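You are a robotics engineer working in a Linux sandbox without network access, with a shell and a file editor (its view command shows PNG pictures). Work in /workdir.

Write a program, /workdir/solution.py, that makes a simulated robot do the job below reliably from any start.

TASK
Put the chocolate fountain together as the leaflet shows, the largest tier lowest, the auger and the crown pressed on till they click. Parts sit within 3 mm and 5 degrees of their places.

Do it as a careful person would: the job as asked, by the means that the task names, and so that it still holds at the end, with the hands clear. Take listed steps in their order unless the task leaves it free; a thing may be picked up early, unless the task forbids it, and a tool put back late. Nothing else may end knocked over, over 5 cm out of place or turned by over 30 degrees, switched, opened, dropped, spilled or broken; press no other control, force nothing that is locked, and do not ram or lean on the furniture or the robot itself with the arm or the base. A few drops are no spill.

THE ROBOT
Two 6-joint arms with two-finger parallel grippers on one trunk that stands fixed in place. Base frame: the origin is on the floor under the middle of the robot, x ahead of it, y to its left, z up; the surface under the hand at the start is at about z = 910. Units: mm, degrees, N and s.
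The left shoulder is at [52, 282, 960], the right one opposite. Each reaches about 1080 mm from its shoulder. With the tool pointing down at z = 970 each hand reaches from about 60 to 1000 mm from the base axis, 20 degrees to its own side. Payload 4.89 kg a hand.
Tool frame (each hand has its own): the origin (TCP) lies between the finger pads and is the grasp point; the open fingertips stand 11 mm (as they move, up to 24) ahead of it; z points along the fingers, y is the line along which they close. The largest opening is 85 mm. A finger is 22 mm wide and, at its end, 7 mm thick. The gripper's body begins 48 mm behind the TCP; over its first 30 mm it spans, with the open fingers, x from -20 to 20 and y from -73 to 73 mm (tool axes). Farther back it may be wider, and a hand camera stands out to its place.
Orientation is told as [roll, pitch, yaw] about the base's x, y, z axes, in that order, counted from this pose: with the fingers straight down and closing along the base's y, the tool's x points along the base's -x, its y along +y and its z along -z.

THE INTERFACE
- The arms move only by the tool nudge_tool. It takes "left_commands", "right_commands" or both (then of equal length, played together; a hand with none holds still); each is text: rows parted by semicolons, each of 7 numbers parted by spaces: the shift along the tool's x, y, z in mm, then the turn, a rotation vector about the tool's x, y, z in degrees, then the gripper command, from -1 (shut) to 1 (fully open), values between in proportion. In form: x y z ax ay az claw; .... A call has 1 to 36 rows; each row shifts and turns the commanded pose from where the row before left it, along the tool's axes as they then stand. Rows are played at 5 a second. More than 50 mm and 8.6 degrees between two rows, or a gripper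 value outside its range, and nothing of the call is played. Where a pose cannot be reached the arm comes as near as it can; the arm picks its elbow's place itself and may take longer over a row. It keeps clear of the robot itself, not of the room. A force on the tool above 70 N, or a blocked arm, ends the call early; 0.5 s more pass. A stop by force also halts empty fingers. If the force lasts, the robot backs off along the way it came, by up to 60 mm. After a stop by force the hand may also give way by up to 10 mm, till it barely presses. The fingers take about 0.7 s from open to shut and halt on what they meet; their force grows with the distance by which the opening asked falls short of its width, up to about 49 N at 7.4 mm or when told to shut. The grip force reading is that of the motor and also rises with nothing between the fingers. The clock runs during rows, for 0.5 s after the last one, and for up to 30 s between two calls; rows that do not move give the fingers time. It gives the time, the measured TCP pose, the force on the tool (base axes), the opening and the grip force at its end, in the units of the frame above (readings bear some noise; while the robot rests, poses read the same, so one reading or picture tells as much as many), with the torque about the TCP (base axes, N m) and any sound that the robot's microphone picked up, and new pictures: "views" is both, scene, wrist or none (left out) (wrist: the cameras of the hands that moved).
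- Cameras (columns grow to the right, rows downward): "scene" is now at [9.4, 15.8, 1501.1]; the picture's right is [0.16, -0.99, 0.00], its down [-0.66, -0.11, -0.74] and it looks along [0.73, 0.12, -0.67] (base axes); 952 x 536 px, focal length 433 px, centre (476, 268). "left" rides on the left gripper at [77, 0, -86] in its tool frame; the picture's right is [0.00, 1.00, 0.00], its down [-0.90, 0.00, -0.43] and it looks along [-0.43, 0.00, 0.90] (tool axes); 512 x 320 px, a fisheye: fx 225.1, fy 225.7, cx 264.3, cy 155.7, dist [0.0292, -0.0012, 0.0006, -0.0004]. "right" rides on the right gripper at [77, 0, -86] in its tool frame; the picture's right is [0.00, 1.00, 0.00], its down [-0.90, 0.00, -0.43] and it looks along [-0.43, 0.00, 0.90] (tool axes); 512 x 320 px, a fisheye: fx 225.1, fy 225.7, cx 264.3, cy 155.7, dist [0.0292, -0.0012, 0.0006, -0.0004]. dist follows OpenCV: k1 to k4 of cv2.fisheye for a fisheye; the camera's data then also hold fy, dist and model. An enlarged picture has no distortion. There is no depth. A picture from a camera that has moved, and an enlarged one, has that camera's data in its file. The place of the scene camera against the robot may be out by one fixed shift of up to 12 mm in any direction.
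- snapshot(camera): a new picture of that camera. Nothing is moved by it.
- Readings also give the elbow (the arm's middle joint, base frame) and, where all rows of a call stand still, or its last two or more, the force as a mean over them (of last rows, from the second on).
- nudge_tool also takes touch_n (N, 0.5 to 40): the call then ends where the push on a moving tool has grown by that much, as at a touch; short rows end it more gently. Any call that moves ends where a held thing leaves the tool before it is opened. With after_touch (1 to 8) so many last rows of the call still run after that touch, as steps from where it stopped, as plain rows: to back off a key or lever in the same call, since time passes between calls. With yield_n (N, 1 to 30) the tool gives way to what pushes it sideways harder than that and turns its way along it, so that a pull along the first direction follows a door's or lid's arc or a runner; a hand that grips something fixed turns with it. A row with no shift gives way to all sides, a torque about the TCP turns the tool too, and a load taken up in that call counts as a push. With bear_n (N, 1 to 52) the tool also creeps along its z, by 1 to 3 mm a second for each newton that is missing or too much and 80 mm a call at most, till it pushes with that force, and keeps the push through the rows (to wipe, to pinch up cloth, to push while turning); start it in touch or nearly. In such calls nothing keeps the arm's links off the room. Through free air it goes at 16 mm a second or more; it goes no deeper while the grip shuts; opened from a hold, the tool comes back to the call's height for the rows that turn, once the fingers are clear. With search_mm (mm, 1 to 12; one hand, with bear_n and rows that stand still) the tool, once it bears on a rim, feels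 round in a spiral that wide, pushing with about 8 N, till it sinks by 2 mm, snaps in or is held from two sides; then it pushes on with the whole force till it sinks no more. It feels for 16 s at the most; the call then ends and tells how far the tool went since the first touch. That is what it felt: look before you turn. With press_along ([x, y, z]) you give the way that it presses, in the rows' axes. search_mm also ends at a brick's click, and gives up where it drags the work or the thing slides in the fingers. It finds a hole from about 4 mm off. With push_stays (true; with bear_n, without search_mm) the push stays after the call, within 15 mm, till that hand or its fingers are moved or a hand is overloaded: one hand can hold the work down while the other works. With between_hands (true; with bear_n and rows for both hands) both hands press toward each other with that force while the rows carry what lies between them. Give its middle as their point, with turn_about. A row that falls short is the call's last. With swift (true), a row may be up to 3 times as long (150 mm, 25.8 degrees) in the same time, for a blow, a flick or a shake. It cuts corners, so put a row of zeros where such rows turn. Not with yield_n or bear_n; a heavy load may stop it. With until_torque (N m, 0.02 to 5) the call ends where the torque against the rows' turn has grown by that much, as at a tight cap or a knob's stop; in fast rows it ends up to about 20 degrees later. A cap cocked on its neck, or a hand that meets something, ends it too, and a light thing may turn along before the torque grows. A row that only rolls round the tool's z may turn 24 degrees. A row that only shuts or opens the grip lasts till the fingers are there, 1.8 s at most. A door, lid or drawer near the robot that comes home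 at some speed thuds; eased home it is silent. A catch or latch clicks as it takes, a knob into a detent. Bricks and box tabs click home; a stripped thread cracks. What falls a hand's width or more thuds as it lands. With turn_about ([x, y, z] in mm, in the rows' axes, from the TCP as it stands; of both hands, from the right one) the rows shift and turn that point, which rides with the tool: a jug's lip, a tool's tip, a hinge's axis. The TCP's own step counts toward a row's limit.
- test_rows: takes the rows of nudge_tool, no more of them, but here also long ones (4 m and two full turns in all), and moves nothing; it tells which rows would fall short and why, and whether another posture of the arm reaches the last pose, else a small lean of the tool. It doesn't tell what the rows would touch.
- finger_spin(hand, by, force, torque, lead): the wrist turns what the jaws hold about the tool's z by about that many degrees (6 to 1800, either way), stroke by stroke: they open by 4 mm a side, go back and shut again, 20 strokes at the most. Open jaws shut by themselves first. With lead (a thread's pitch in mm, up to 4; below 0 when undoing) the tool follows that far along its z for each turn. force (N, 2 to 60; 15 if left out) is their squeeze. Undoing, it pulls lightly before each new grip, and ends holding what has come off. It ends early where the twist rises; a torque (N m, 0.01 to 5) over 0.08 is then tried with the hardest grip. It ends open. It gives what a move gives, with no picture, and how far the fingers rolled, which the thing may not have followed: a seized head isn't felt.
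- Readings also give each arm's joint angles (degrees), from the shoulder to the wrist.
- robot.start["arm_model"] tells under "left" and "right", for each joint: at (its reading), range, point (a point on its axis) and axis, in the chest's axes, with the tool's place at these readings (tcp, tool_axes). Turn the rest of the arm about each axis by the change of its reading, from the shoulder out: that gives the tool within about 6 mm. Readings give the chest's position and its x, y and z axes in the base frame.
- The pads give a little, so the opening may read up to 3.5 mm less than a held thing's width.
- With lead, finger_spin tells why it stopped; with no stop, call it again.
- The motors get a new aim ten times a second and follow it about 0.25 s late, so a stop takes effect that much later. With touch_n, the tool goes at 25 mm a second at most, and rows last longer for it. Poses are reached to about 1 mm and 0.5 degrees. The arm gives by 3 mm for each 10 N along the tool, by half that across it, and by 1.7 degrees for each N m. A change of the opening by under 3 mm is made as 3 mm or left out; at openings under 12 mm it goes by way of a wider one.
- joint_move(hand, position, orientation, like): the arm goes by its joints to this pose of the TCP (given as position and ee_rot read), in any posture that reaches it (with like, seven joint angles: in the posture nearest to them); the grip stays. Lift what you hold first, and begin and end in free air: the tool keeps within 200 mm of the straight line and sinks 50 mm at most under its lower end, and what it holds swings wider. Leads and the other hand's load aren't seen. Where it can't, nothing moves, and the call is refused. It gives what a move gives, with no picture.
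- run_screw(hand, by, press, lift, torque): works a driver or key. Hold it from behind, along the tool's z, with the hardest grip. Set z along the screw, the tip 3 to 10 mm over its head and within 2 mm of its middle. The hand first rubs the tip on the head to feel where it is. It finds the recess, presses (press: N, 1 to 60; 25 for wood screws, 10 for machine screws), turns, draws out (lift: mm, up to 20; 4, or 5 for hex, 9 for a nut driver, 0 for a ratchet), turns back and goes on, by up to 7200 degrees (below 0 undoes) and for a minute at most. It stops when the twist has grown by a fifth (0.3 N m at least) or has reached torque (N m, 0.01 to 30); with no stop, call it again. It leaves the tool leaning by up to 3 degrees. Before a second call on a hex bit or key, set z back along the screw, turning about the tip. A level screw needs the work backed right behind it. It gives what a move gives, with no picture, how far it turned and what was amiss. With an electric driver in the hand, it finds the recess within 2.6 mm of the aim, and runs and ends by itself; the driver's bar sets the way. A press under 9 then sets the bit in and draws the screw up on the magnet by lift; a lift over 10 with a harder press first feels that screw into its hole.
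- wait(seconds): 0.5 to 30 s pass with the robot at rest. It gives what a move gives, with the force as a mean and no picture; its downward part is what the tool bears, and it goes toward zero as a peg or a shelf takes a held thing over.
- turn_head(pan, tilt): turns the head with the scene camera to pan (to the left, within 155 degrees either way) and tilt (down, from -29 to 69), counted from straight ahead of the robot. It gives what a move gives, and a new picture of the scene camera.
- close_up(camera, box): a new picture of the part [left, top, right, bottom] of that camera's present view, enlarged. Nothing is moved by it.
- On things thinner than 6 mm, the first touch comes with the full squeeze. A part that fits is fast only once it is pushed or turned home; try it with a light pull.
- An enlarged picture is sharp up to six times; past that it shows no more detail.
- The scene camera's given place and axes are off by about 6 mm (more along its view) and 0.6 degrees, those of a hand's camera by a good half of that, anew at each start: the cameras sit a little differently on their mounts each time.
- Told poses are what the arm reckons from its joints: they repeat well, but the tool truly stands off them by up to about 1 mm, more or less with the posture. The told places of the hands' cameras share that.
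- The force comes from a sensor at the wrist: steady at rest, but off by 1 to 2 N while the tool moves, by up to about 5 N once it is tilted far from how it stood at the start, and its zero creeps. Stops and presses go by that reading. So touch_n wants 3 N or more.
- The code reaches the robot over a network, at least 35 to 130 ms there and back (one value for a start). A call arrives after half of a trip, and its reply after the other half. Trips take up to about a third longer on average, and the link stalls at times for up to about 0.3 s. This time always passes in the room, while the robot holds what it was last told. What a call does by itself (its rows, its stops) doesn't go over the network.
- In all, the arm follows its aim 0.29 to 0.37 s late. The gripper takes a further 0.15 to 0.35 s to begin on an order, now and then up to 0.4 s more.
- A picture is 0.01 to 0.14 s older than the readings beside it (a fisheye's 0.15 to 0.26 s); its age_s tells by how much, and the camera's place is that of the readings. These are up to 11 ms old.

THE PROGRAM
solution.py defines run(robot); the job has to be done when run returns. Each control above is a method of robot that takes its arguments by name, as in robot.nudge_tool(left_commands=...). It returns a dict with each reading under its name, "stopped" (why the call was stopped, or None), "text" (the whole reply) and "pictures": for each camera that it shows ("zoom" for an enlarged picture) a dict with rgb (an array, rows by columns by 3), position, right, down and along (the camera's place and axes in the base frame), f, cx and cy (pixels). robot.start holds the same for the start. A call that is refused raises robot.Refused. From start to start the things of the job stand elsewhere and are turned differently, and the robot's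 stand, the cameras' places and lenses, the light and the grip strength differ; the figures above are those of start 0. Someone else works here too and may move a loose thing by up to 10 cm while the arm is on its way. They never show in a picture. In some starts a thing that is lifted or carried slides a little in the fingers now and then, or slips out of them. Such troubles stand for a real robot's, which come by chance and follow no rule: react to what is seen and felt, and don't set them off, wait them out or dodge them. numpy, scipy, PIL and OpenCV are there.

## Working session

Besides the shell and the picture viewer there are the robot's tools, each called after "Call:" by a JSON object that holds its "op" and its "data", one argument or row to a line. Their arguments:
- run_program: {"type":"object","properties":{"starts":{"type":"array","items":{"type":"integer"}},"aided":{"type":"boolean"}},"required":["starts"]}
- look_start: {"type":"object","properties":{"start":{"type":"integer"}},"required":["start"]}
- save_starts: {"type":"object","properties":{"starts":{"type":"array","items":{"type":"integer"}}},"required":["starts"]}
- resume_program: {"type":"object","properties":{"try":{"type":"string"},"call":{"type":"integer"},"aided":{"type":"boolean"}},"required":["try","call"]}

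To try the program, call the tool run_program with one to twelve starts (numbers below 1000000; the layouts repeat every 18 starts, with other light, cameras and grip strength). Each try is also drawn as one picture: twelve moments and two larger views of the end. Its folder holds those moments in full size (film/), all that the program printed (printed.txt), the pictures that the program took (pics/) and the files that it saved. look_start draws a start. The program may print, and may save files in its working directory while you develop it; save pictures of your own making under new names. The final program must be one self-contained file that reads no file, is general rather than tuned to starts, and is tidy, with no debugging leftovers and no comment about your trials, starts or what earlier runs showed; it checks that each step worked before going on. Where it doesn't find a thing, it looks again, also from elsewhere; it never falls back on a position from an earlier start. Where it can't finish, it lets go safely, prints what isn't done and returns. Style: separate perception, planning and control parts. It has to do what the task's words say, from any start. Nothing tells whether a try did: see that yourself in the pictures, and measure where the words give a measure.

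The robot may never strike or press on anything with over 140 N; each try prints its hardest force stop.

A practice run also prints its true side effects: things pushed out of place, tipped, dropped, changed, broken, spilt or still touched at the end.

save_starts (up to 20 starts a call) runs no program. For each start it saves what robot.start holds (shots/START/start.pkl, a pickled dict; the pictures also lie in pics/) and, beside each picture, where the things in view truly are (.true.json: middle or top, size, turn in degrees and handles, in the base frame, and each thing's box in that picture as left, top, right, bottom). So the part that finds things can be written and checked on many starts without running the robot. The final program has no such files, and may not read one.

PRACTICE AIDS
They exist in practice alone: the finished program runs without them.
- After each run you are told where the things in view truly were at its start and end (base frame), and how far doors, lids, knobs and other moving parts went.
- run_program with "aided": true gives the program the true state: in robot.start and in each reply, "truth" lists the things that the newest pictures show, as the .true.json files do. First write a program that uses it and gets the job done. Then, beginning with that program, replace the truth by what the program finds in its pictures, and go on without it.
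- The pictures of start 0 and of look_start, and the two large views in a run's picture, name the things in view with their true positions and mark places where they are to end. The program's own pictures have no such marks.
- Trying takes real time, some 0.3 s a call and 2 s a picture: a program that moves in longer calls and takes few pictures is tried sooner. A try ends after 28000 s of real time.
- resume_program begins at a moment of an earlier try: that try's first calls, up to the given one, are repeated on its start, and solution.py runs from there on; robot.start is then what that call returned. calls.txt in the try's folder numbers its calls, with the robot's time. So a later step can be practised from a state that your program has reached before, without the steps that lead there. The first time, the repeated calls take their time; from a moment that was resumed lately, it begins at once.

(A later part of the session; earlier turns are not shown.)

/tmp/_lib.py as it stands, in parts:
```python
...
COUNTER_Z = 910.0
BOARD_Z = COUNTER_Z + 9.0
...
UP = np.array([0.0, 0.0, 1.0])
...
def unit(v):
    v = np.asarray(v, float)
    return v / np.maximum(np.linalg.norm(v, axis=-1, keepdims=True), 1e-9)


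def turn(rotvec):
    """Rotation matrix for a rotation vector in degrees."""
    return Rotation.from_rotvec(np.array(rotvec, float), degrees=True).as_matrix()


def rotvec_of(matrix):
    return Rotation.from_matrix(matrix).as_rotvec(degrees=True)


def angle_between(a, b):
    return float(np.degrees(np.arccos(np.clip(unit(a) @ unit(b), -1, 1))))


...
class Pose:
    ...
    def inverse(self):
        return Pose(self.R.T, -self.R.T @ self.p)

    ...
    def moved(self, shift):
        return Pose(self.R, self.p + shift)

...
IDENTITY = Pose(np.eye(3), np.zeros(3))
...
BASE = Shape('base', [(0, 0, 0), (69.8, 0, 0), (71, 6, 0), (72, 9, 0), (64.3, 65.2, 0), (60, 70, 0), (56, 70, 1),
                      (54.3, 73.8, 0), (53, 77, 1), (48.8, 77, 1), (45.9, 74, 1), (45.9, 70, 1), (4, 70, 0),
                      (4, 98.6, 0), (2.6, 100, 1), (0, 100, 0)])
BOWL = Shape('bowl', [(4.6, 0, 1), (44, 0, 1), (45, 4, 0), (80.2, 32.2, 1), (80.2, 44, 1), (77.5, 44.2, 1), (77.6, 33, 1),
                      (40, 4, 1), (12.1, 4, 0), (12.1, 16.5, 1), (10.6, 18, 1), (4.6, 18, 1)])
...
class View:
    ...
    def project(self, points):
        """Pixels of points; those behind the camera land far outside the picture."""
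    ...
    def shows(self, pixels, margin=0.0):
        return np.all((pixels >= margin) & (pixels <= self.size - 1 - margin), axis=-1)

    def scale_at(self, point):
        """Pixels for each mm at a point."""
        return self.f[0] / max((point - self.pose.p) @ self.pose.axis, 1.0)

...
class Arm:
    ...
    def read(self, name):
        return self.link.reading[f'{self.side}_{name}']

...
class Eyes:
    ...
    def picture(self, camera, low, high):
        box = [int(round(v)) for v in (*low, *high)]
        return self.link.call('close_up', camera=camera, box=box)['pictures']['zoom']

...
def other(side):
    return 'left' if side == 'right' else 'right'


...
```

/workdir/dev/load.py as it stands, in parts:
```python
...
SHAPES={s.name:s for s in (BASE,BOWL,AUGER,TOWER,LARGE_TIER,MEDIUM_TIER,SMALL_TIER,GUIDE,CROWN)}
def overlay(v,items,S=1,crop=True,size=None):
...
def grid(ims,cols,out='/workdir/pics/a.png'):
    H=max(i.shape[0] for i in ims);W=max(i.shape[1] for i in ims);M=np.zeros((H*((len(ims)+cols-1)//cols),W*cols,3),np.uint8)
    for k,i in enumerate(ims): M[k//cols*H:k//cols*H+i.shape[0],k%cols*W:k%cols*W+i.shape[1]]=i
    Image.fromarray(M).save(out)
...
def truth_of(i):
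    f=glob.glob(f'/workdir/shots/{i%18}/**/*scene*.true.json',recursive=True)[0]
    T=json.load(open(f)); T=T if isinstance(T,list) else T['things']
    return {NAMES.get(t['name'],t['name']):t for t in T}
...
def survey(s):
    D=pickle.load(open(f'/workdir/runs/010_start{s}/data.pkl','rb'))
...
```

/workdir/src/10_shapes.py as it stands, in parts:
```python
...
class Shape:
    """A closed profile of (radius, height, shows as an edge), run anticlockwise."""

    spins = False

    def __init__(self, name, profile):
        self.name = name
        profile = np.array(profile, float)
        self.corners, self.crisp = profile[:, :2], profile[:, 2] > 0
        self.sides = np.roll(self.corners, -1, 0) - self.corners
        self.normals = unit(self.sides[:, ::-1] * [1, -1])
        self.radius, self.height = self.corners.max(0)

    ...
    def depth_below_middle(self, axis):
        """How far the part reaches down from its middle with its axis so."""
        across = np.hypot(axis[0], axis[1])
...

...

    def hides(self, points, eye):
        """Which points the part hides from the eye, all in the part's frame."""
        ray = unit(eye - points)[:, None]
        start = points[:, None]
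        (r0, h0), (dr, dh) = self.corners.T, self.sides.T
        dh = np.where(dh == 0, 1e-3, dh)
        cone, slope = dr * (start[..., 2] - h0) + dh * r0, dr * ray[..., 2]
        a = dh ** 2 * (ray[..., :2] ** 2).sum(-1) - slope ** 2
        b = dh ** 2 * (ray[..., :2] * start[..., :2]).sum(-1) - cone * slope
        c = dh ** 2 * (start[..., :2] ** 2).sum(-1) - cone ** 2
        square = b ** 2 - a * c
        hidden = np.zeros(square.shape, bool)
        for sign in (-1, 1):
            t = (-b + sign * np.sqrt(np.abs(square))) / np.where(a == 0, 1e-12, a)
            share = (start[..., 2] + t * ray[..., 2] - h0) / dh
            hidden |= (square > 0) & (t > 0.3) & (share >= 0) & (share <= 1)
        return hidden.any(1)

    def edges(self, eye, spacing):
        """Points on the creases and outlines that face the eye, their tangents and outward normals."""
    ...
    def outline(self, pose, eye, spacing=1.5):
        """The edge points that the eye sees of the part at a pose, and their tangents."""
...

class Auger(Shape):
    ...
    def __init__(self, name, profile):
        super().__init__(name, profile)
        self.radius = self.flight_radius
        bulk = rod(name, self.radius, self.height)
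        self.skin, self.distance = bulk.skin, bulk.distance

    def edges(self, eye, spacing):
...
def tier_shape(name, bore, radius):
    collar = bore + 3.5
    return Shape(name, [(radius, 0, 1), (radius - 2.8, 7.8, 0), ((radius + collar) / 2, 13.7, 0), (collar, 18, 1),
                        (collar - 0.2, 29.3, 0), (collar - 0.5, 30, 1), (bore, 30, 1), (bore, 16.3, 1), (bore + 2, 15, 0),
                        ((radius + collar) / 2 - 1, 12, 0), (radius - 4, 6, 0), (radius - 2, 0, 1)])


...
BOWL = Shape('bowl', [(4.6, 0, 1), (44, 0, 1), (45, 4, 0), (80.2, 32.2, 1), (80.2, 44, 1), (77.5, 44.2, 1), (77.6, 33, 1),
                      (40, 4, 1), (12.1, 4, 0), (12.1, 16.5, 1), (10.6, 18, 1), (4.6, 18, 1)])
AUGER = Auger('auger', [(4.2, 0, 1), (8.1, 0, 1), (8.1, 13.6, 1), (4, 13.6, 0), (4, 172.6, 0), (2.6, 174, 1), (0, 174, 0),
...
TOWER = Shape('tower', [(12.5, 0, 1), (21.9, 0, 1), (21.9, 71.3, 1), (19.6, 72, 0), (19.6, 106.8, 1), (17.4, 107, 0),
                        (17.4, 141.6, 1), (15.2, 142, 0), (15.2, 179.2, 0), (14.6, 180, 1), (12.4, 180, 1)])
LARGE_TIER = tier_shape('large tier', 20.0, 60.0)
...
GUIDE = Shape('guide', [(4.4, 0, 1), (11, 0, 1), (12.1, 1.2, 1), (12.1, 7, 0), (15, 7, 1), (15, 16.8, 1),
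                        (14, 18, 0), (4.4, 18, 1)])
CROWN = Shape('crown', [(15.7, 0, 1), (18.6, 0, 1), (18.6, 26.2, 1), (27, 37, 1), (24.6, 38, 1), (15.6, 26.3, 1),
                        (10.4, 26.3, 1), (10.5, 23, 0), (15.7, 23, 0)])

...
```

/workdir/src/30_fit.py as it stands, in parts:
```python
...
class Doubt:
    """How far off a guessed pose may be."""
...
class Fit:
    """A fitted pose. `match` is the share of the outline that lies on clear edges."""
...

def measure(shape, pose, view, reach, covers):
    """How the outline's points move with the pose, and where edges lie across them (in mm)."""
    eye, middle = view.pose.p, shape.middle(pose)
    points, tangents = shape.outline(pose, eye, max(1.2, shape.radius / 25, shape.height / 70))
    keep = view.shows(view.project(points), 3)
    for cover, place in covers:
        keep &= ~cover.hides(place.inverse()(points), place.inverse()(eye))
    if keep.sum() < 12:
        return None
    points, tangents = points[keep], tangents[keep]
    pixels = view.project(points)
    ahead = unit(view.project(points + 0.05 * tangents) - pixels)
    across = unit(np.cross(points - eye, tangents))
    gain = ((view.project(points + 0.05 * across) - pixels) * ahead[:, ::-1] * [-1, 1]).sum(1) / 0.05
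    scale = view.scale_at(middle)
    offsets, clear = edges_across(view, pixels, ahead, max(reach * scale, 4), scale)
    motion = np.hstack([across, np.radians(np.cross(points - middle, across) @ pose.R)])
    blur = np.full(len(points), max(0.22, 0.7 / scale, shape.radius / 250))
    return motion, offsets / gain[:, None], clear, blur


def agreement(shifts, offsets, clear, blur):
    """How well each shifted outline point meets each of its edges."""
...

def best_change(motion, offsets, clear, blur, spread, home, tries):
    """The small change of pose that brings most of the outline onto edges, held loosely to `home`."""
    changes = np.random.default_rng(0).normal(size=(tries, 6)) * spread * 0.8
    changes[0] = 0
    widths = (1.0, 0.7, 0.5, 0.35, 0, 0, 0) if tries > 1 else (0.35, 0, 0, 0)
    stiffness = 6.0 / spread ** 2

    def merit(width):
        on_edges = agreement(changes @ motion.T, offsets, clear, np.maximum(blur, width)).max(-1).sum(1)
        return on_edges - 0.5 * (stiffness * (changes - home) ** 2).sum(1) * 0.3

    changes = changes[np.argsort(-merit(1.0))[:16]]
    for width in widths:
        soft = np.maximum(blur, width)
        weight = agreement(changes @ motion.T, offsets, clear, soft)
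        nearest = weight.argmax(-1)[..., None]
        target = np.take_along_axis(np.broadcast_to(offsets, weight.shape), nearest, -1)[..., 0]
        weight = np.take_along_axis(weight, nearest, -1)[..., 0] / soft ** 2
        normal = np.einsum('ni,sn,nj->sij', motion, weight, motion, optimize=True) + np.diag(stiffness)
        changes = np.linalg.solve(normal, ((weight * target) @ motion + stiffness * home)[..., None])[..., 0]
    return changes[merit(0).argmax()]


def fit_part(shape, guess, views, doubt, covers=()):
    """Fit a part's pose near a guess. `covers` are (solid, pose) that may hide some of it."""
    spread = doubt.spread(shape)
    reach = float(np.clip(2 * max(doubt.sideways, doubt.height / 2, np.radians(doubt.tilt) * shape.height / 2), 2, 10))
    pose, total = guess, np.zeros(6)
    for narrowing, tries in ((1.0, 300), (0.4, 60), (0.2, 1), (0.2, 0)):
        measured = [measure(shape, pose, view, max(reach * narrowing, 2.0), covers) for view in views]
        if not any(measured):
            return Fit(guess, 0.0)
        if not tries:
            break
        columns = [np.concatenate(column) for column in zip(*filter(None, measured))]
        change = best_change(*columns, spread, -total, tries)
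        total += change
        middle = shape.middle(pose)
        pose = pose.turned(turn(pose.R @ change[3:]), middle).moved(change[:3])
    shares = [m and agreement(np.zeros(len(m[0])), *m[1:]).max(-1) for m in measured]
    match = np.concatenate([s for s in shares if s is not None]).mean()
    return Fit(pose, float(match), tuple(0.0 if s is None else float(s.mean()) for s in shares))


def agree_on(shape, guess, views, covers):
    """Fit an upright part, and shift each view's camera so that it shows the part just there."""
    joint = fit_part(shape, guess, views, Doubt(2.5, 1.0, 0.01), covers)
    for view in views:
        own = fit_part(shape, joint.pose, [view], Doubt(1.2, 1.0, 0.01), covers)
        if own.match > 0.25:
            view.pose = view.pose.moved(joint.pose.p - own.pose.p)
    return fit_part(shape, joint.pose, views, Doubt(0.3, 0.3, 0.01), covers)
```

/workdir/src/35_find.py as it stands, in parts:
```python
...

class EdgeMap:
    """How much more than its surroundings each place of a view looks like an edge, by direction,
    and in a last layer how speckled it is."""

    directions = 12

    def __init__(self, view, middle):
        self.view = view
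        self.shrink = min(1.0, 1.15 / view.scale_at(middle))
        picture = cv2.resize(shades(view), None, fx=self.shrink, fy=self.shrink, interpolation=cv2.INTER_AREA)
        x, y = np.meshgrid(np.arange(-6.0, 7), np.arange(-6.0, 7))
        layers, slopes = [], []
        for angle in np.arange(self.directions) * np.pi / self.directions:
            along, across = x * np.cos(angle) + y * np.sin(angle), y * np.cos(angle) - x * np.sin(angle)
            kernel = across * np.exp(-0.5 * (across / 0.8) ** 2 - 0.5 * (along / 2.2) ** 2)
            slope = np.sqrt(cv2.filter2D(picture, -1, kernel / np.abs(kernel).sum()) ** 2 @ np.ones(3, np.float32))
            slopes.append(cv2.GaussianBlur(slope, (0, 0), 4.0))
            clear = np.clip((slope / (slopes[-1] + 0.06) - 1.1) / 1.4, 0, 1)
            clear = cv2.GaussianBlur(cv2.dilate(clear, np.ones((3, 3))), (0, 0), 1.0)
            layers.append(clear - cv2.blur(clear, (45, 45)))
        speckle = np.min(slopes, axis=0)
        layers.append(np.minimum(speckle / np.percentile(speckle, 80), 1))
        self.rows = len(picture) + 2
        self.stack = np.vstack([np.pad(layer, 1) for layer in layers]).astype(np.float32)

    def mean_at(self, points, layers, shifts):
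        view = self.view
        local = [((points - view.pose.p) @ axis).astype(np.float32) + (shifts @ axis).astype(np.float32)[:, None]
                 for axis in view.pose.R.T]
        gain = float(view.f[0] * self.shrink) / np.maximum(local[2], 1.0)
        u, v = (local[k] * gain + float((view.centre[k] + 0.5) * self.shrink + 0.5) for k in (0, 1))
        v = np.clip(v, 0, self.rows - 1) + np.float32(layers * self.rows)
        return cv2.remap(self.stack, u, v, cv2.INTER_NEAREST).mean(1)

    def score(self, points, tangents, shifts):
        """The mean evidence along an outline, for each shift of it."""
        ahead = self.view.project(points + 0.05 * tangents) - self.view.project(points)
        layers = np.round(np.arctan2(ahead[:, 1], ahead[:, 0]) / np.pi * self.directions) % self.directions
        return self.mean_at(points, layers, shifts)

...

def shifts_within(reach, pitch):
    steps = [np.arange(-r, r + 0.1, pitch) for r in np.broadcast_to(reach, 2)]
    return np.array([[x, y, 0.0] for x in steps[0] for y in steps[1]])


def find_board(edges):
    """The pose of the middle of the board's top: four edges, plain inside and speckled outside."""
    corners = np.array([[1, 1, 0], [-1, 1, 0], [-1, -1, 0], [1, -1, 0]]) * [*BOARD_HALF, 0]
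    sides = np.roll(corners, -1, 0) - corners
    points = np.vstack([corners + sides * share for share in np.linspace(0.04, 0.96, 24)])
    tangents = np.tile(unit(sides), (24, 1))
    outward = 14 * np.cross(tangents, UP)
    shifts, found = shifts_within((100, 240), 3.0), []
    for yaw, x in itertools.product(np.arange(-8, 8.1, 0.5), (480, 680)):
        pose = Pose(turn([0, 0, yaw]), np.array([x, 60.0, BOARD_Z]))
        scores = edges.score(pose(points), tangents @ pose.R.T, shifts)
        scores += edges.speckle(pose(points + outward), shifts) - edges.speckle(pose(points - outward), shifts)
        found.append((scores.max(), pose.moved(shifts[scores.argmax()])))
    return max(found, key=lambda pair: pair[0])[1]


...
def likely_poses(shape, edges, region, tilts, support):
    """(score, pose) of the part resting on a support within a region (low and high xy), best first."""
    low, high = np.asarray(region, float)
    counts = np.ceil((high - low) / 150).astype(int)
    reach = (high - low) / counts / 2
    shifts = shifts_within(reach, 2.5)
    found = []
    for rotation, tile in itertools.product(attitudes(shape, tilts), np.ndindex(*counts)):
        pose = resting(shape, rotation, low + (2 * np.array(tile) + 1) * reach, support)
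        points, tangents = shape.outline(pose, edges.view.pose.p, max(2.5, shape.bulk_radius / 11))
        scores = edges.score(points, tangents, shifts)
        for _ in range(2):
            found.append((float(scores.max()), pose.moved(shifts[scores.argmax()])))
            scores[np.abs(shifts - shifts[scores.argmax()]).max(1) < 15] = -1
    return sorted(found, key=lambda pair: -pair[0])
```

View /workdir/pics/a.png

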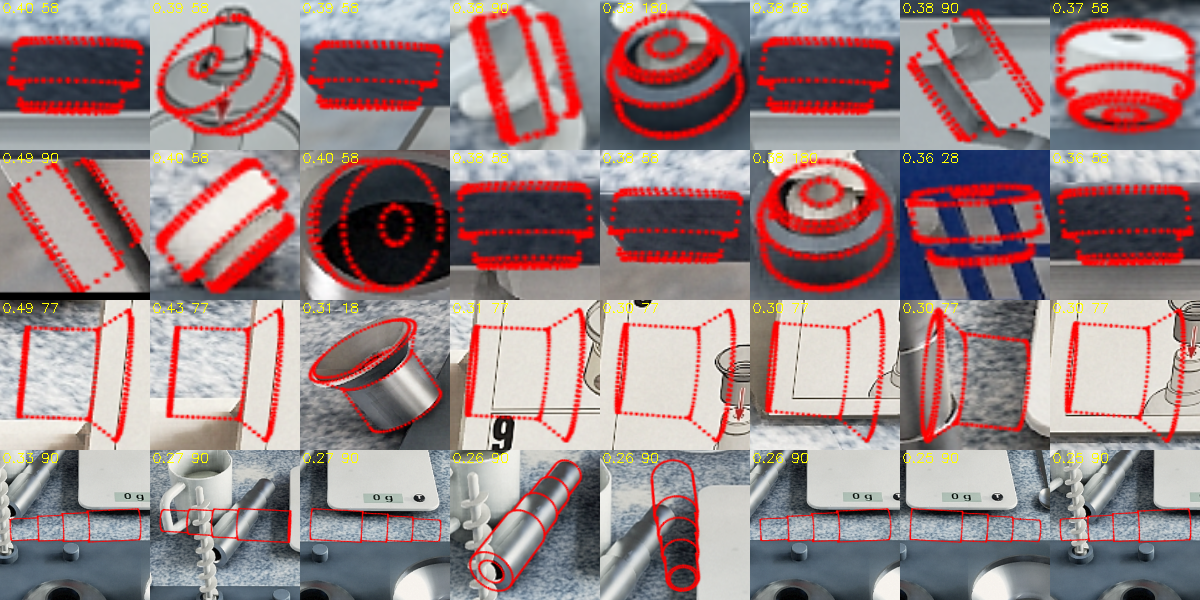

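```bash
cd /workdir; python3 - <<'E'
s=open('src/30_fit.py').read()
s=s.replace('''def measure(shape''','''def even_weights(pixels, spacing):
    """Weights under which each stretch of an outline's picture counts once, however it is foreshortened."""
    x, y = (pixels / spacing).astype(np.float32).T
    return 1 / (np.maximum(1 - ((x - x[:, None]) ** 2 + (y - y[:, None]) ** 2) / 2, 0).sum(1) / 2)


def measure(shape''')
s=s.replace('''    points, tangents = shape.outline(pose, eye, max(1.2, shape.radius / 25, shape.height / 70))
    keep = view.shows(view.project(points), 3)
    for cover, place in covers:
        keep &= ~cover.hides(place.inverse()(points), place.inverse()(eye))
    if keep.sum() < 12:
        return None
''','''    if not view.shows(view.project(middle), -shape.bulk_radius * view.scale_at(middle)):
        return None
    spacing = max(1.2, shape.radius / 25, shape.height / 70)
    points, tangents = shape.outline(pose, eye, spacing)
    keep = view.shows(view.project(points), 3)
    for cover, place in covers:
        if cover.may_hide(place, middle, shape.bulk_radius, eye):
            keep &= ~cover.hides(place.inverse()(points), place.inverse()(eye))
    if keep.sum() < 25:
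        return None
''')
s=s.replace('''    return motion, offsets / gain[:, None], clear, blur
''','''    return motion, offsets / gain[:, None], clear, blur, even_weights(pixels, spacing * scale)
''')
s=s.replace('''def best_change(motion, offsets, clear, blur, spread, home, tries):''','''def best_change(motion, offsets, clear, blur, weights, spread, home, tries):''')
s=s.replace('''    stiffness = 6.0 / spread ** 2
''','''    stiffness = 6.0 / spread ** 2
    clear = clear * (weights / weights.mean())[:, None]
''')
a=s.index("    shares = [m and agreement");b=s.index("def agree_on")
s=s[:a]+'''    sums = np.array([(agreement(np.zeros(len(m[0])), *m[1:4]).max(-1) @ m[4], m[4].sum()) if m else (0, 0)
                     for m in measured])
    return Fit(pose, float(sums[:, 0].sum() / (sums[:, 1].sum() + 20)), tuple(sums[:, 0] / (sums[:, 1] + 20)))


'''+s[b:]
open('src/30_fit.py','w').write(s)

s=open('src/10_shapes.py').read()
s=s.replace('''    def hides(self, points, eye):
        """Which points the part hides''','''    def may_hide(self, pose, point, radius, eye):
        """Whether the part at a pose comes near the line of sight to a ball."""
        sight, offset = point - eye, self.middle(pose) - eye
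        miss = offset - np.clip(offset @ sight / (sight @ sight), 0, 1) * sight
        return np.linalg.norm(miss) < self.bulk_radius + radius

    def hides(self, points, eye):
        """Which points the part hides''')
s=s.replace('''    def hides(self, points, eye):
        others =''','''    def may_hide(self, *_):
        return True

    def hides(self, points, eye):
        others =''')
s=s.replace('''    def __init__(self, name, profile):
        self.name = name
''','''    def __init__(self, name, profile, white=False, rests=()):
        self.name, self.white, self.rests = name, white, rests
''')
s=s.replace('''    """A closed profile of (radius, height, shows as an edge), run anticlockwise."""''','''    """A closed profile of (radius, height, shows as an edge), run anticlockwise.

    `rests` are the tilts other than upright at which the part can lie.
    """''')
s=s.replace('''        super().__init__(name, profile)
''','''        super().__init__(name, profile, white=True, rests=(90,))
''')
s=s.replace("(radius - 4, 6, 0), (radius - 2, 0, 1)])","(radius - 4, 6, 0), (radius - 2, 0, 1)],\n                 rests=(10, 20))")
s=s.replace("(10.6, 18, 1), (4.6, 18, 1)])","(10.6, 18, 1), (4.6, 18, 1)], rests=(7, 15))")
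s=s.replace("(14.6, 180, 1), (12.4, 180, 1)])","(14.6, 180, 1), (12.4, 180, 1)],\n              rests=(90,))")
s=s.replace("(14, 18, 0), (4.4, 18, 1)])","(14, 18, 0), (4.4, 18, 1)], white=True, rests=(25, 58, 90, 160, 180))")
s=s.replace("(10.5, 23, 0), (15.7, 23, 0)])","(10.5, 23, 0), (15.7, 23, 0)], rests=(17, 62, 77, 90, 180))")
open('src/10_shapes.py','w').write(s)

s=open('src/35_find.py').read()
s=s.replace("and in a last layer how speckled it is.","and in two more layers how speckled and how white it is.")
s=s.replace('''        layers.append(np.minimum(speckle / np.percentile(speckle, 80), 1))
''','''        light = cv2.blur(picture.min(-1), (3, 3))
        layers += [np.minimum(speckle / np.percentile(speckle, 80), 1), np.minimum(light / np.percentile(light, 90), 1)]
''')
s=s.replace("def mean_at(self, points, layers, shifts):","def values_at(self, points, layers, shifts):").replace("cv2.INTER_NEAREST).mean(1)","cv2.INTER_NEAREST)")
a=s.index("    def score(self");b=s.index("def shifts_within")
s=s[:a]+'''    def score(self, points, tangents, shifts, spacing):
        """The mean evidence along an outline, for each shift of it. Edges of one direction alone count little."""
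        pixels = self.view.project(points)
        ahead = self.view.project(points + 0.05 * tangents) - pixels
        angles = np.arctan2(ahead[:, 1], ahead[:, 0])
        weights = even_weights(pixels, spacing * self.view.scale_at(points.mean(0)))
        main = np.angle(np.exp(2j * angles) @ weights) / 2
        groups = np.column_stack([np.cos(angles - main) ** 2, np.sin(angles - main) ** 2]) * weights[:, None]
        layers = np.round(angles / np.pi * self.directions) % self.directions
        means = self.values_at(points, layers, shifts) @ (groups / groups.sum(0)).astype(np.float32)
        return (means.mean(1) + means.min(1)) / 2

    def speckle(self, points, shifts):
        return self.values_at(points, self.directions, shifts).mean(1)

    def whiteness(self, points, shifts):
        return self.values_at(points, self.directions + 1, shifts).mean(1)


'''+s[b:]
s=s.replace("tangents @ pose.R.T, shifts)","tangents @ pose.R.T, shifts, 8.0)")
s=s.replace('''        points, tangents = shape.outline(pose, edges.view.pose.p, max(2.5, shape.bulk_radius / 11))
        scores = edges.score(points, tangents, shifts)
''','''        scores = edges.score(*shape.outline(pose, edges.view.pose.p, spacing), shifts, spacing)
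        body = pose(np.linspace(0.15, 0.85, 7)[:, None] * shape.height * UP)
        scores -= 0.4 * (1 - edges.whiteness(body, shifts)) if shape.white else 0.15 * edges.speckle(body, shifts)
''')
s=s.replace('''    shifts = shifts_within(reach, 2.5)
    found = []''','''    shifts, spacing = shifts_within(reach, 2.5), max(2.5, shape.bulk_radius / 11)
    found = []''')
s+='''

def find_part(shape, searched, views, region, covers, supports=(BOARD_Z, COUNTER_Z, COUNTER_Z + 18)):
    """The best fit of a part within a region: candidates come from the `searched` views, and all views judge them."""
    best = Fit(IDENTITY, 0.0)
    for tilts in filter(None, ((0,), shape.rests)):
        rough = []
        for view in searched:
            if 'edges' not in view.cache:
                view.cache['edges'] = EdgeMap(view, np.array([*np.mean(region, 0), BOARD_Z]))
            chosen = []
            for _, pose in likely_poses(shape, view.cache['edges'], region, tilts, supports[0]):
                middle = shape.middle(pose)
                taken = any(np.linalg.norm(middle - other.middle(place)) < 12 for other, place in covers
                            if isinstance(other, Shape))
                same = [p for p in chosen if np.linalg.norm(shape.middle(p) - middle) < 15]
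                if not taken and len(same) < 3 and all(angle_between(p.axis, pose.axis) > 15 for p in same):
                    chosen.append(pose)
                if len(chosen) == (6 if tilts[0] else 3):
                    break
            rough += [(view, pose) for pose in chosen]
        doubt = Doubt(2.5, 1.5, 7.0 if tilts[0] else 0.8)
        fits = [(fit_part(shape, pose, [view], doubt, covers), view) for view, pose in rough]
        for fit, view in sorted(fits, key=lambda pair: -pair[0].match)[:4]:
            middle = shape.middle(fit.pose)
            sight = (middle - view.pose.p) / (middle - view.pose.p)[2]
            for support in supports:
                guess = fit.pose.moved(sight * (support + shape.depth_below_middle(fit.pose.axis) - middle[2]))
                best = max(best, fit_part(shape, guess, views, doubt, covers), key=lambda f: f.match)
        if best.match > CLEAR_MATCH:
            break
    return best
'''
s=s.replace("class EdgeMap:","CLEAR_MATCH = 0.36\n\n\nclass EdgeMap:")
open('src/35_find.py','w').write(s)
E
cat > dev/t12.py <<'E'
exec(open('/workdir/dev/load.py').read())
ORDER=('base','bowl','large tier','medium tier','auger','small tier','crown','tower','guide')
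for s in map(int,sys.argv[1:]):
    T,V=survey(s);pano=V[-1];t0=time.time()
    pano.cache['edges']=E=EdgeMap(pano,np.array([600,0,920.]));b=find_board(E)
    tb=truth_of(s)['fountain parts board']
    print(s,'board',b.p[:2]-tb['centre'][:2],rotvec_of(b.R)[2]-tb['yaw']-90)
    reg=(b.p[:2]+(-130,-560),b.p[:2]+(300,400));found=[];line=''
    for n in ORDER:
        t0=time.time();sh=SHAPES[n]
        f=find_part(sh,[pano],V,reg,found);found.append((sh,f.pose))
        e=sh.middle(f.pose)-T[n]['centre']
        line+=f" | {n[:5]} {f.match:.2f} t{f.pose.tilt:.0f}/{T[n]['tilt']} e{np.linalg.norm(e):.0f} {time.time()-t0:.0f}s"
    print(line)
E
(python3 dev/t12.py 18 25 35 20 23 26 > /tmp/o1 2>&1 & python3 dev/t12.py 19 29 33 21 24 31 > /tmp/o2 2>&1; wait; cat /tmp/o1 /tmp/o2)
```

```text
18 board [2. 1.] 0.0
 | base 0.54 t0/0 e4 4s | bowl 0.50 t0/0 e1 2s | large 0.31 t0/0 e1 10s | mediu 0.32 t2/0 e2 8s | auger 0.45 t0/0 e2 2s | small 0.51 t10/11 e3 8s | crown 0.44 t0/0 e2 4s | tower 0.42 t0/0 e4 4s | guide 0.66 t26/26 e2 10s
25 board [-1.  0.] 0.0
 | base 0.49 t0/0 e6 3s | bowl 0.42 t0/0 e2 2s | large 0.40 t1/0 e1 1s | mediu 0.27 t1/0 e1 8s | auger 0.49 t0/0 e1 3s | small 0.25 t3/13 e740 9s | crown 0.44 t1/0 e1 4s | tower 0.40 t90/90 e0 15s | guide 0.63 t0/0 e0 1s
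35 board [0. 1.] 0.0
 | base 0.52 t0/0 e4 3s | bowl 0.49 t0/0 e1 2s | large 0.40 t0/0 e0 2s | mediu 0.36 t0/0 e0 8s | auger 0.46 t0/0 e1 3s | small 0.37 t1/0 e1 2s | crown 0.22 t177/20 e334 29s | tower 0.45 t0/0 e3 2s | guide 0.69 t0/0 e1 2s
20 board [1. 0.] 0.5
 | base 0.48 t0/0 e5 3s | bowl 0.45 t0/0 e1 2s | large 0.40 t0/0 e1 3s | mediu 0.35 t1/0 e1 7s | auger 0.44 t0/0 e1 2s | small 0.50 t9/9 e1 7s | crown 0.48 t0/0 e1 4s | tower 0.45 t0/0 e1 2s | guide 0.71 t1/0 e1 2s
23 board [-2.  2.] -0.5
 | base 0.55 t0/0 e4 3s | bowl 0.41 t0/0 e2 2s | large 0.41 t0/0 e2 1s | mediu 0.31 t0/0 e2 9s | auger 0.40 t0/0 e1 3s | small 0.32 t0/0 e3 11s | crown 0.47 t0/0 e3 5s | tower 0.47 t0/0 e1 3s | guide 0.65 t0/0 e2 1s
26 board [0. 1.] 0.0
 | base 0.52 t0/0 e6 2s | bowl 0.40 t0/0 e2 2s | large 0.28 t1/0 e2 7s | mediu 0.39 t0/0 e2 2s | auger 0.50 t1/0 e2 2s | small 0.31 t1/0 e1 9s | crown 0.50 t1/0 e1 3s | tower 0.33 t90/90 e1 13s | guide 0.71 t1/0 e1 2s
19 board [ 0. -1.] -0.5
 | base 0.57 t0/0 e6 3s | bowl 0.41 t0/0 e2 2s | large 0.52 t0/0 e1 2s | mediu 0.42 t0/0 e1 2s | auger 0.51 t0/0 e6 2s | small 0.39 t1/0 e1 2s | crown 0.54 t0/0 e1 5s | tower 0.34 t90/90 e1 18s | guide 0.74 t1/0 e1 2s
29 board [-1.  1.] 0.0
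 | base 0.52 t0/0 e6 3s | bowl 0.45 t0/0 e1 1s | large 0.34 t0/0 e0 7s | mediu 0.26 t12/0 e719 8s | auger 0.40 t0/0 e0 2s | small 0.37 t10/9 e1 8s | crown 0.39 t0/0 e1 4s | tower 0.47 t0/0 e1 2s | guide 0.50 t58/58 e1 8s
33 board [-1.  1.] -0.5
 | base 0.60 t0/0 e4 3s | bowl 0.54 t0/0 e1 2s | large 0.37 t0/0 e1 2s | mediu 0.36 t0/0 e2 8s | auger 0.49 t0/0 e1 2s | small 0.39 t0/0 e3 3s | crown 0.52 t0/0 e2 4s | tower 0.37 t0/0 e3 2s | guide 0.56 t89/90 e2 9s
21 board [ 1. -1.] 0.0
 | base 0.51 t0/0 e6 3s | bowl 0.42 t0/0 e1 2s | large 0.41 t0/0 e1 2s | mediu 0.28 t3/0 e1 11s | auger 0.36 t0/0 e4 46s | small 0.66 t9/9 e2 10s | crown 0.34 t0/0 e2 29s | tower 0.30 t90/90 e1 16s | guide 0.55 t0/0 e1 2s
24 board [-2.  0.] 0.0
 | base 0.53 t0/0 e3 3s | bowl 0.45 t0/0 e1 2s | large 0.41 t0/0 e1 2s | mediu 0.40 t0/0 e2 1s | auger 0.47 t0/0 e1 2s | small 0.31 t5/11 e817 8s | crown 0.44 t1/0 e1 3s | tower 0.43 t0/0 e2 2s | guide 0.66 t1/0 e2 1s
31 board [ 2. -2.] 0.0
 | base 0.54 t0/0 e5 3s | bowl 0.49 t0/0 e2 1s | large 0.40 t0/0 e2 1s | mediu 0.34 t15/0 e566 5s | auger 0.57 t0/0 e1 2s | small 0.35 t0/0 e1 5s | crown 0.50 t1/0 e2 2s | tower 0.40 t89/89 e2 13s | guide 0.72 t0/0 e2 1s
```

```bash
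cd /workdir; cat > dev/t13.py <<'E'
exec(open('/workdir/dev/load.py').read())
ims=[]
for s,n in ((25,'small tier'),(35,'crown'),(29,'medium tier'),(31,'medium tier')):
    T,V=survey(s);pano=V[-1];sh=SHAPES[n]
    pano.cache['edges']=E=EdgeMap(pano,np.array([600,0,920.]));b=find_board(E)
    reg=(b.p[:2]+(-130,-560),b.p[:2]+(300,400))
    f=find_part(sh,[pano],V,reg,[]);print(s,n,f.pose.p,round(f.match,2),np.array(f.by_view))
    c=np.array(T[n]['centre'][:2]);g=find_part(sh,[pano],V,(c-20,c+20),[]);print('  true',g.pose.p,round(g.match,2),np.array(g.by_view))
    for tl in ([0],sh.rests):
        print('   ',[(round(sc,2),int(np.linalg.norm(sh.middle(p)[:2]-c))) for sc,p in likely_poses(sh,E,reg,tl,919)[:10]])
    ims+=[overlay(pano,[(sh,f.pose)],size=240),overlay(pano,[(sh,g.pose)],size=240)]+[overlay(V[k],[(sh,g.pose)],S=2,size=240) for k in (0,2,3)]
grid(ims,5)
E
python3 dev/t13.py
```

```text
25 small tier [ 772.8  -353.    922.52] 0.25 [0.   0.   0.   0.   0.   0.22 0.23 0.27 0.22 0.24 0.23]
  true [514.04 334.91 918.29] 0.43 [0.49 0.38 0.38 0.43 0.37 0.   0.   0.   0.   0.   0.42]
    [(0.22, 745), (0.13, 827), (0.13, 456), (0.12, 467), (0.11, 732), (0.09, 761), (0.09, 745), (0.08, 444), (0.08, 174), (0.08, 561)]
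    [(0.19, 721), (0.17, 735), (0.17, 726), (0.17, 731), (0.17, 724), (0.17, 439), (0.17, 749), (0.16, 740), (0.16, 739), (0.16, 756)]
35 crown [930.45 173.61 960.57] 0.21 [0.16 0.12 0.   0.   0.08 0.   0.   0.   0.   0.   0.32]
  true [725.45 440.24 916.51] 0.55 [0.48 0.57 0.4  0.   0.28 0.   0.   0.   0.   0.   0.63]
    [(0.1, 187), (0.08, 342), (0.08, 789), (0.07, 869), (0.07, 327), (0.07, 332), (0.06, 383), (0.06, 745), (0.05, 333), (0.05, 706)]
    [(0.25, 330), (0.23, 328), (0.22, 330), (0.22, 330), (0.22, 326), (0.21, 343), (0.2, 302), (0.2, 313), (0.2, 314), (0.19, 328)]
29 medium tier [ 799.96 -525.74  919.1 ] 0.26 [0.   0.   0.   0.   0.   0.12 0.   0.   0.   0.   0.28]
  true [557.28 150.09 918.69] 0.23 [0.2  0.19 0.21 0.19 0.2  0.   0.   0.   0.   0.   0.34]
    [(0.21, 1), (0.13, 387), (0.12, 137), (0.1, 521), (0.09, 565), (0.09, 550), (0.09, 709), (0.09, 595), (0.09, 349), (0.09, 294)]
    [(0.19, 7), (0.18, 403), (0.17, 707), (0.17, 400), (0.17, 543), (0.17, 549), (0.16, 585), (0.16, 9), (0.16, 578), (0.15, 562)]
31 medium tier [581.21 215.   920.25] 0.33 [0.34 0.24 0.23 0.33 0.31 0.   0.   0.   0.   0.   0.41]
  true [581.22 215.   920.24] 0.33 [0.34 0.24 0.23 0.33 0.31 0.   0.   0.   0.   0.   0.41]
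    [(0.3, 2), (0.12, 177), (0.11, 636), (0.11, 613), (0.1, 18), (0.09, 603), (0.08, 443), (0.08, 556), (0.07, 105), (0.06, 498)]
    [(0.22, 584), (0.19, 625), (0.19, 624), (0.18, 589), (0.17, 605), (0.17, 7), (0.17, 600), (0.17, 602), (0.16, 554), (0.16, 604)]
```

View /workdir/pics/a.png

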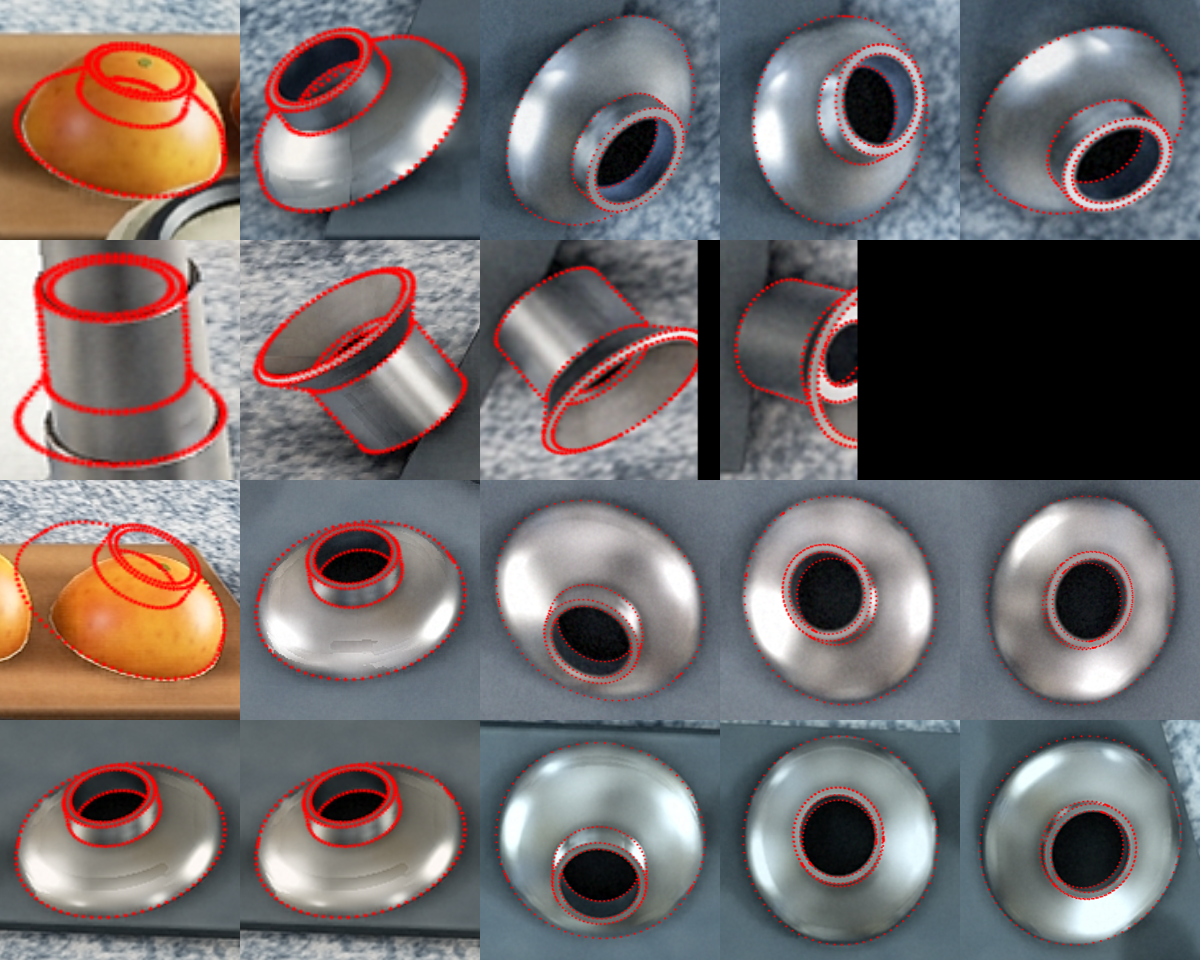

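```bash
cd /workdir; python3 - <<'E'
s=open('src/35_find.py').read()
s=s.replace("and in two more layers how speckled and how white it is.","and in three more layers how speckled, how white and how colourful it is.")
s=s.replace('''        light = cv2.blur(picture.min(-1), (3, 3))
        layers += [np.minimum(speckle / np.percentile(speckle, 80), 1), np.minimum(light / np.percentile(light, 90), 1)]
''','''        smooth = cv2.blur(picture, (3, 3))
        light = smooth.min(-1)
        layers += [np.minimum(speckle / np.percentile(speckle, 80), 1), np.minimum(light / np.percentile(light, 90), 1),
                   np.clip(4 * (0.8 - light / smooth.max(-1)), 0, 1)]
''')
s=s.replace('''    def whiteness(self, points, shifts):
        return self.values_at(points, self.directions + 1, shifts).mean(1)
''','''    def unlikeness(self, shape, pose, shifts):
        """How little the tones along the part's axis are those of white plastic, or of plain steel."""
        body = pose(np.linspace(0.15, 0.85, 7)[:, None] * shape.height * UP)
        white, colourful = (self.values_at(body, self.directions + k, shifts).mean(1) for k in (1, 2))
        if shape.white:
            return 0.4 * (1 - white) + 0.3 * colourful
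        return 0.3 * colourful + 0.15 * min(shape.height / 150, 1) * self.speckle(body, shifts)
''')
s=s.replace('''        body = pose(np.linspace(0.15, 0.85, 7)[:, None] * shape.height * UP)
        scores -= 0.4 * (1 - edges.whiteness(body, shifts)) if shape.white else 0.15 * edges.speckle(body, shifts)
''','''        scores -= edges.unlikeness(shape, pose, shifts)
''')
a=s.index("def find_part")
s=s[:a]+'''def explained(shape, pose, eye, covers):
    """Whether known things stand where the part would be seen, in front of it or behind it."""
    body = pose(np.linspace(0.1, 0.9, 5)[:, None] * shape.height * UP)
    behind = body + 60 * unit(body - eye)
    covered = np.zeros(len(body), bool)
    for cover, place in covers:
        points = body if cover in (BASE, BOWL) else behind
        covered |= cover.hides(place.inverse()(points), place.inverse()(eye))
    return covered.all()


def distinct_poses(shape, view, region, tilts, support, covers, count):
    if 'edges' not in view.cache:
        view.cache['edges'] = EdgeMap(view, np.array([*np.mean(region, 0), support]))
    chosen = []
    for _, pose in likely_poses(shape, view.cache['edges'], region, tilts, support)[:300]:
        same = [p for p in chosen if np.linalg.norm(shape.middle(p) - shape.middle(pose)) < 15]
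        if len(same) < 3 and all(angle_between(p.axis, pose.axis) > 15 for p in same):
            if len(chosen) < count and not explained(shape, pose, view.pose.p, covers):
                chosen.append(pose)
    return chosen


def find_part(shape, tilts, searched, views, region, covers, supports=SUPPORTS):
    """Fits of a part within a region (low and high xy), best first.

    Candidates come from the `searched` views; all views judge them, on each support in turn.
    """
    doubt = Doubt(2.5, 1.5, 7.0 if any(tilts) else 0.8)
    rough = [(fit_part(shape, pose, [view], doubt, covers), view) for view in searched
             for pose in distinct_poses(shape, view, region, tilts, supports[0], covers, 10 if any(tilts) else 3)]
    fits = []
    for fit, view in sorted(rough, key=lambda pair: -pair[0].match)[:4]:
        middle = shape.middle(fit.pose)
        sight = (middle - view.pose.p) / (middle - view.pose.p)[2]
        lowest = middle[2] - shape.depth_below_middle(fit.pose.axis)
        fits += [fit_part(shape, fit.pose.moved(sight * (support - lowest)), views, doubt, covers) for support in supports]
    return sorted(fits, key=lambda fit: -fit.match) + [Fit(IDENTITY, 0.0)]
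'''
s=s.replace("CLEAR_MATCH = 0.36\n","SUPPORTS = (BOARD_Z, COUNTER_Z, COUNTER_Z + 18)\n")
open('src/35_find.py','w').write(s)
E
cat > dev/t12.py <<'E'
exec(open('/workdir/dev/load.py').read())
ORDER=('base','bowl','auger','tower','large tier','medium tier','small tier','crown','guide')
for s in map(int,sys.argv[1:]):
    T,V=survey(s);pano=V[-1];t0=time.time()
    pano.cache['edges']=E=EdgeMap(pano,np.array([600,0,920.]));b=find_board(E)
    reg=(b.p[:2]+(-130,-560),b.p[:2]+(300,400));found=[];line=f'{s}'
    for n in ORDER:
        t0=time.time();sh=SHAPES[n]
        fs=find_part(sh,(0,),[pano],V,reg,found)
        up=fs[0].match
        if T[n]['tilt'] or n in ('small tier','medium tier','crown','guide'): fs=sorted(fs+find_part(sh,sh.rests,[pano],V,reg,found),key=lambda f:-f.match)
        err=[np.linalg.norm(sh.middle(f.pose)-T[n]['centre']) for f in fs]
        tr=next((f for f,e in zip(fs,err) if e<12),None);fa=next(f for f,e in zip(fs,err) if e>=25)
        if tr: found.append((sh,tr.pose))
        line+=f" | {n[:3]} {tr.match if tr else 0:.2f}/{fa.match:.2f}"+(f" t{tr.pose.tilt:.0f}/{T[n]['tilt']} up{up:.2f}" if tr and (T[n]['tilt'] or tr.pose.tilt>3) else '')
    print(line)
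E
(python3 dev/t12.py 18 25 35 20 23 26 > /tmp/o1 2>&1 & python3 dev/t12.py 19 29 33 21 24 31 > /tmp/o2 2>&1; wait; cat /tmp/o1 /tmp/o2)
```

```text
18 | bas 0.54/0.10 | bow 0.50/0.11 | aug 0.45/0.11 | tow 0.42/0.12 | lar 0.31/0.12 | med 0.32/0.32 | sma 0.51/0.37 t10/11 up0.34 | cro 0.44/0.21 | gui 0.66/0.20 t26/26 up0.34
25 | bas 0.49/0.14 | bow 0.42/0.10 | aug 0.49/0.14 | tow 0.40/0.26 t90/90 up0.15 | lar 0.40/0.14 | med 0.27/0.18 | sma 0.43/0.29 t14/13 up0.19 | cro 0.44/0.29 | gui 0.63/0.43
35 | bas 0.52/0.14 | bow 0.49/0.12 | aug 0.46/0.19 | tow 0.45/0.18 | lar 0.40/0.11 | med 0.36/0.15 | sma 0.37/0.31 | cro 0.55/0.39 t20/20 up0.12 | gui 0.69/0.23
20 | bas 0.48/0.09 | bow 0.45/0.15 | aug 0.44/0.18 | tow 0.45/0.14 | lar 0.40/0.17 | med 0.35/0.19 | sma 0.50/0.19 t9/9 up0.33 | cro 0.48/0.18 | gui 0.71/0.24
23 | bas 0.55/0.15 | bow 0.41/0.05 | aug 0.40/0.12 | tow 0.47/0.12 | lar 0.41/0.13 | med 0.31/0.30 | sma 0.32/0.29 | cro 0.47/0.20 | gui 0.65/0.16
26 | bas 0.52/0.20 | bow 0.40/0.10 | aug 0.50/0.28 | tow 0.33/0.14 t90/90 up0.14 | lar 0.28/0.10 | med 0.39/0.20 | sma 0.31/0.14 | cro 0.50/0.14 | gui 0.71/0.17
19 | bas 0.57/0.07 | bow 0.41/0.12 | aug 0.51/0.10 | tow 0.34/0.17 t90/90 up0.13 | lar 0.52/0.14 | med 0.42/0.31 | sma 0.40/0.33 | cro 0.54/0.25 | gui 0.74/0.36
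29 | bas 0.52/0.09 | bow 0.45/0.10 | aug 0.40/0.12 | tow 0.47/0.15 | lar 0.34/0.11 | med 0.23/0.32 | sma 0.37/0.32 t10/9 up0.31 | cro 0.39/0.18 | gui 0.50/0.17 t58/58 up0.22
33 | bas 0.60/0.12 | bow 0.54/0.08 | aug 0.49/0.15 | tow 0.37/0.17 | lar 0.37/0.13 | med 0.36/0.13 | sma 0.39/0.30 | cro 0.52/0.16 | gui 0.56/0.24 t89/90 up0.23
21 | bas 0.51/0.14 | bow 0.42/0.09 | aug 0.36/0.16 | tow 0.30/0.18 t90/90 up0.18 | lar 0.41/0.11 | med 0.28/0.26 t3/0 up0.27 | sma 0.66/0.31 t9/9 up0.29 | cro 0.34/0.16 | gui 0.55/0.25
24 | bas 0.53/0.05 | bow 0.45/0.09 | aug 0.47/0.17 | tow 0.43/0.16 | lar 0.41/0.09 | med 0.40/0.23 | sma 0.50/0.36 t11/11 up0.35 | cro 0.44/0.14 | gui 0.66/0.31
31 | bas 0.54/0.10 | bow 0.49/0.09 | aug 0.57/0.17 | tow 0.40/0.15 t89/89 up0.15 | lar 0.40/0.11 | med 0.33/0.34 | sma 0.35/0.31 | cro 0.50/0.19 | gui 0.73/0.23
```

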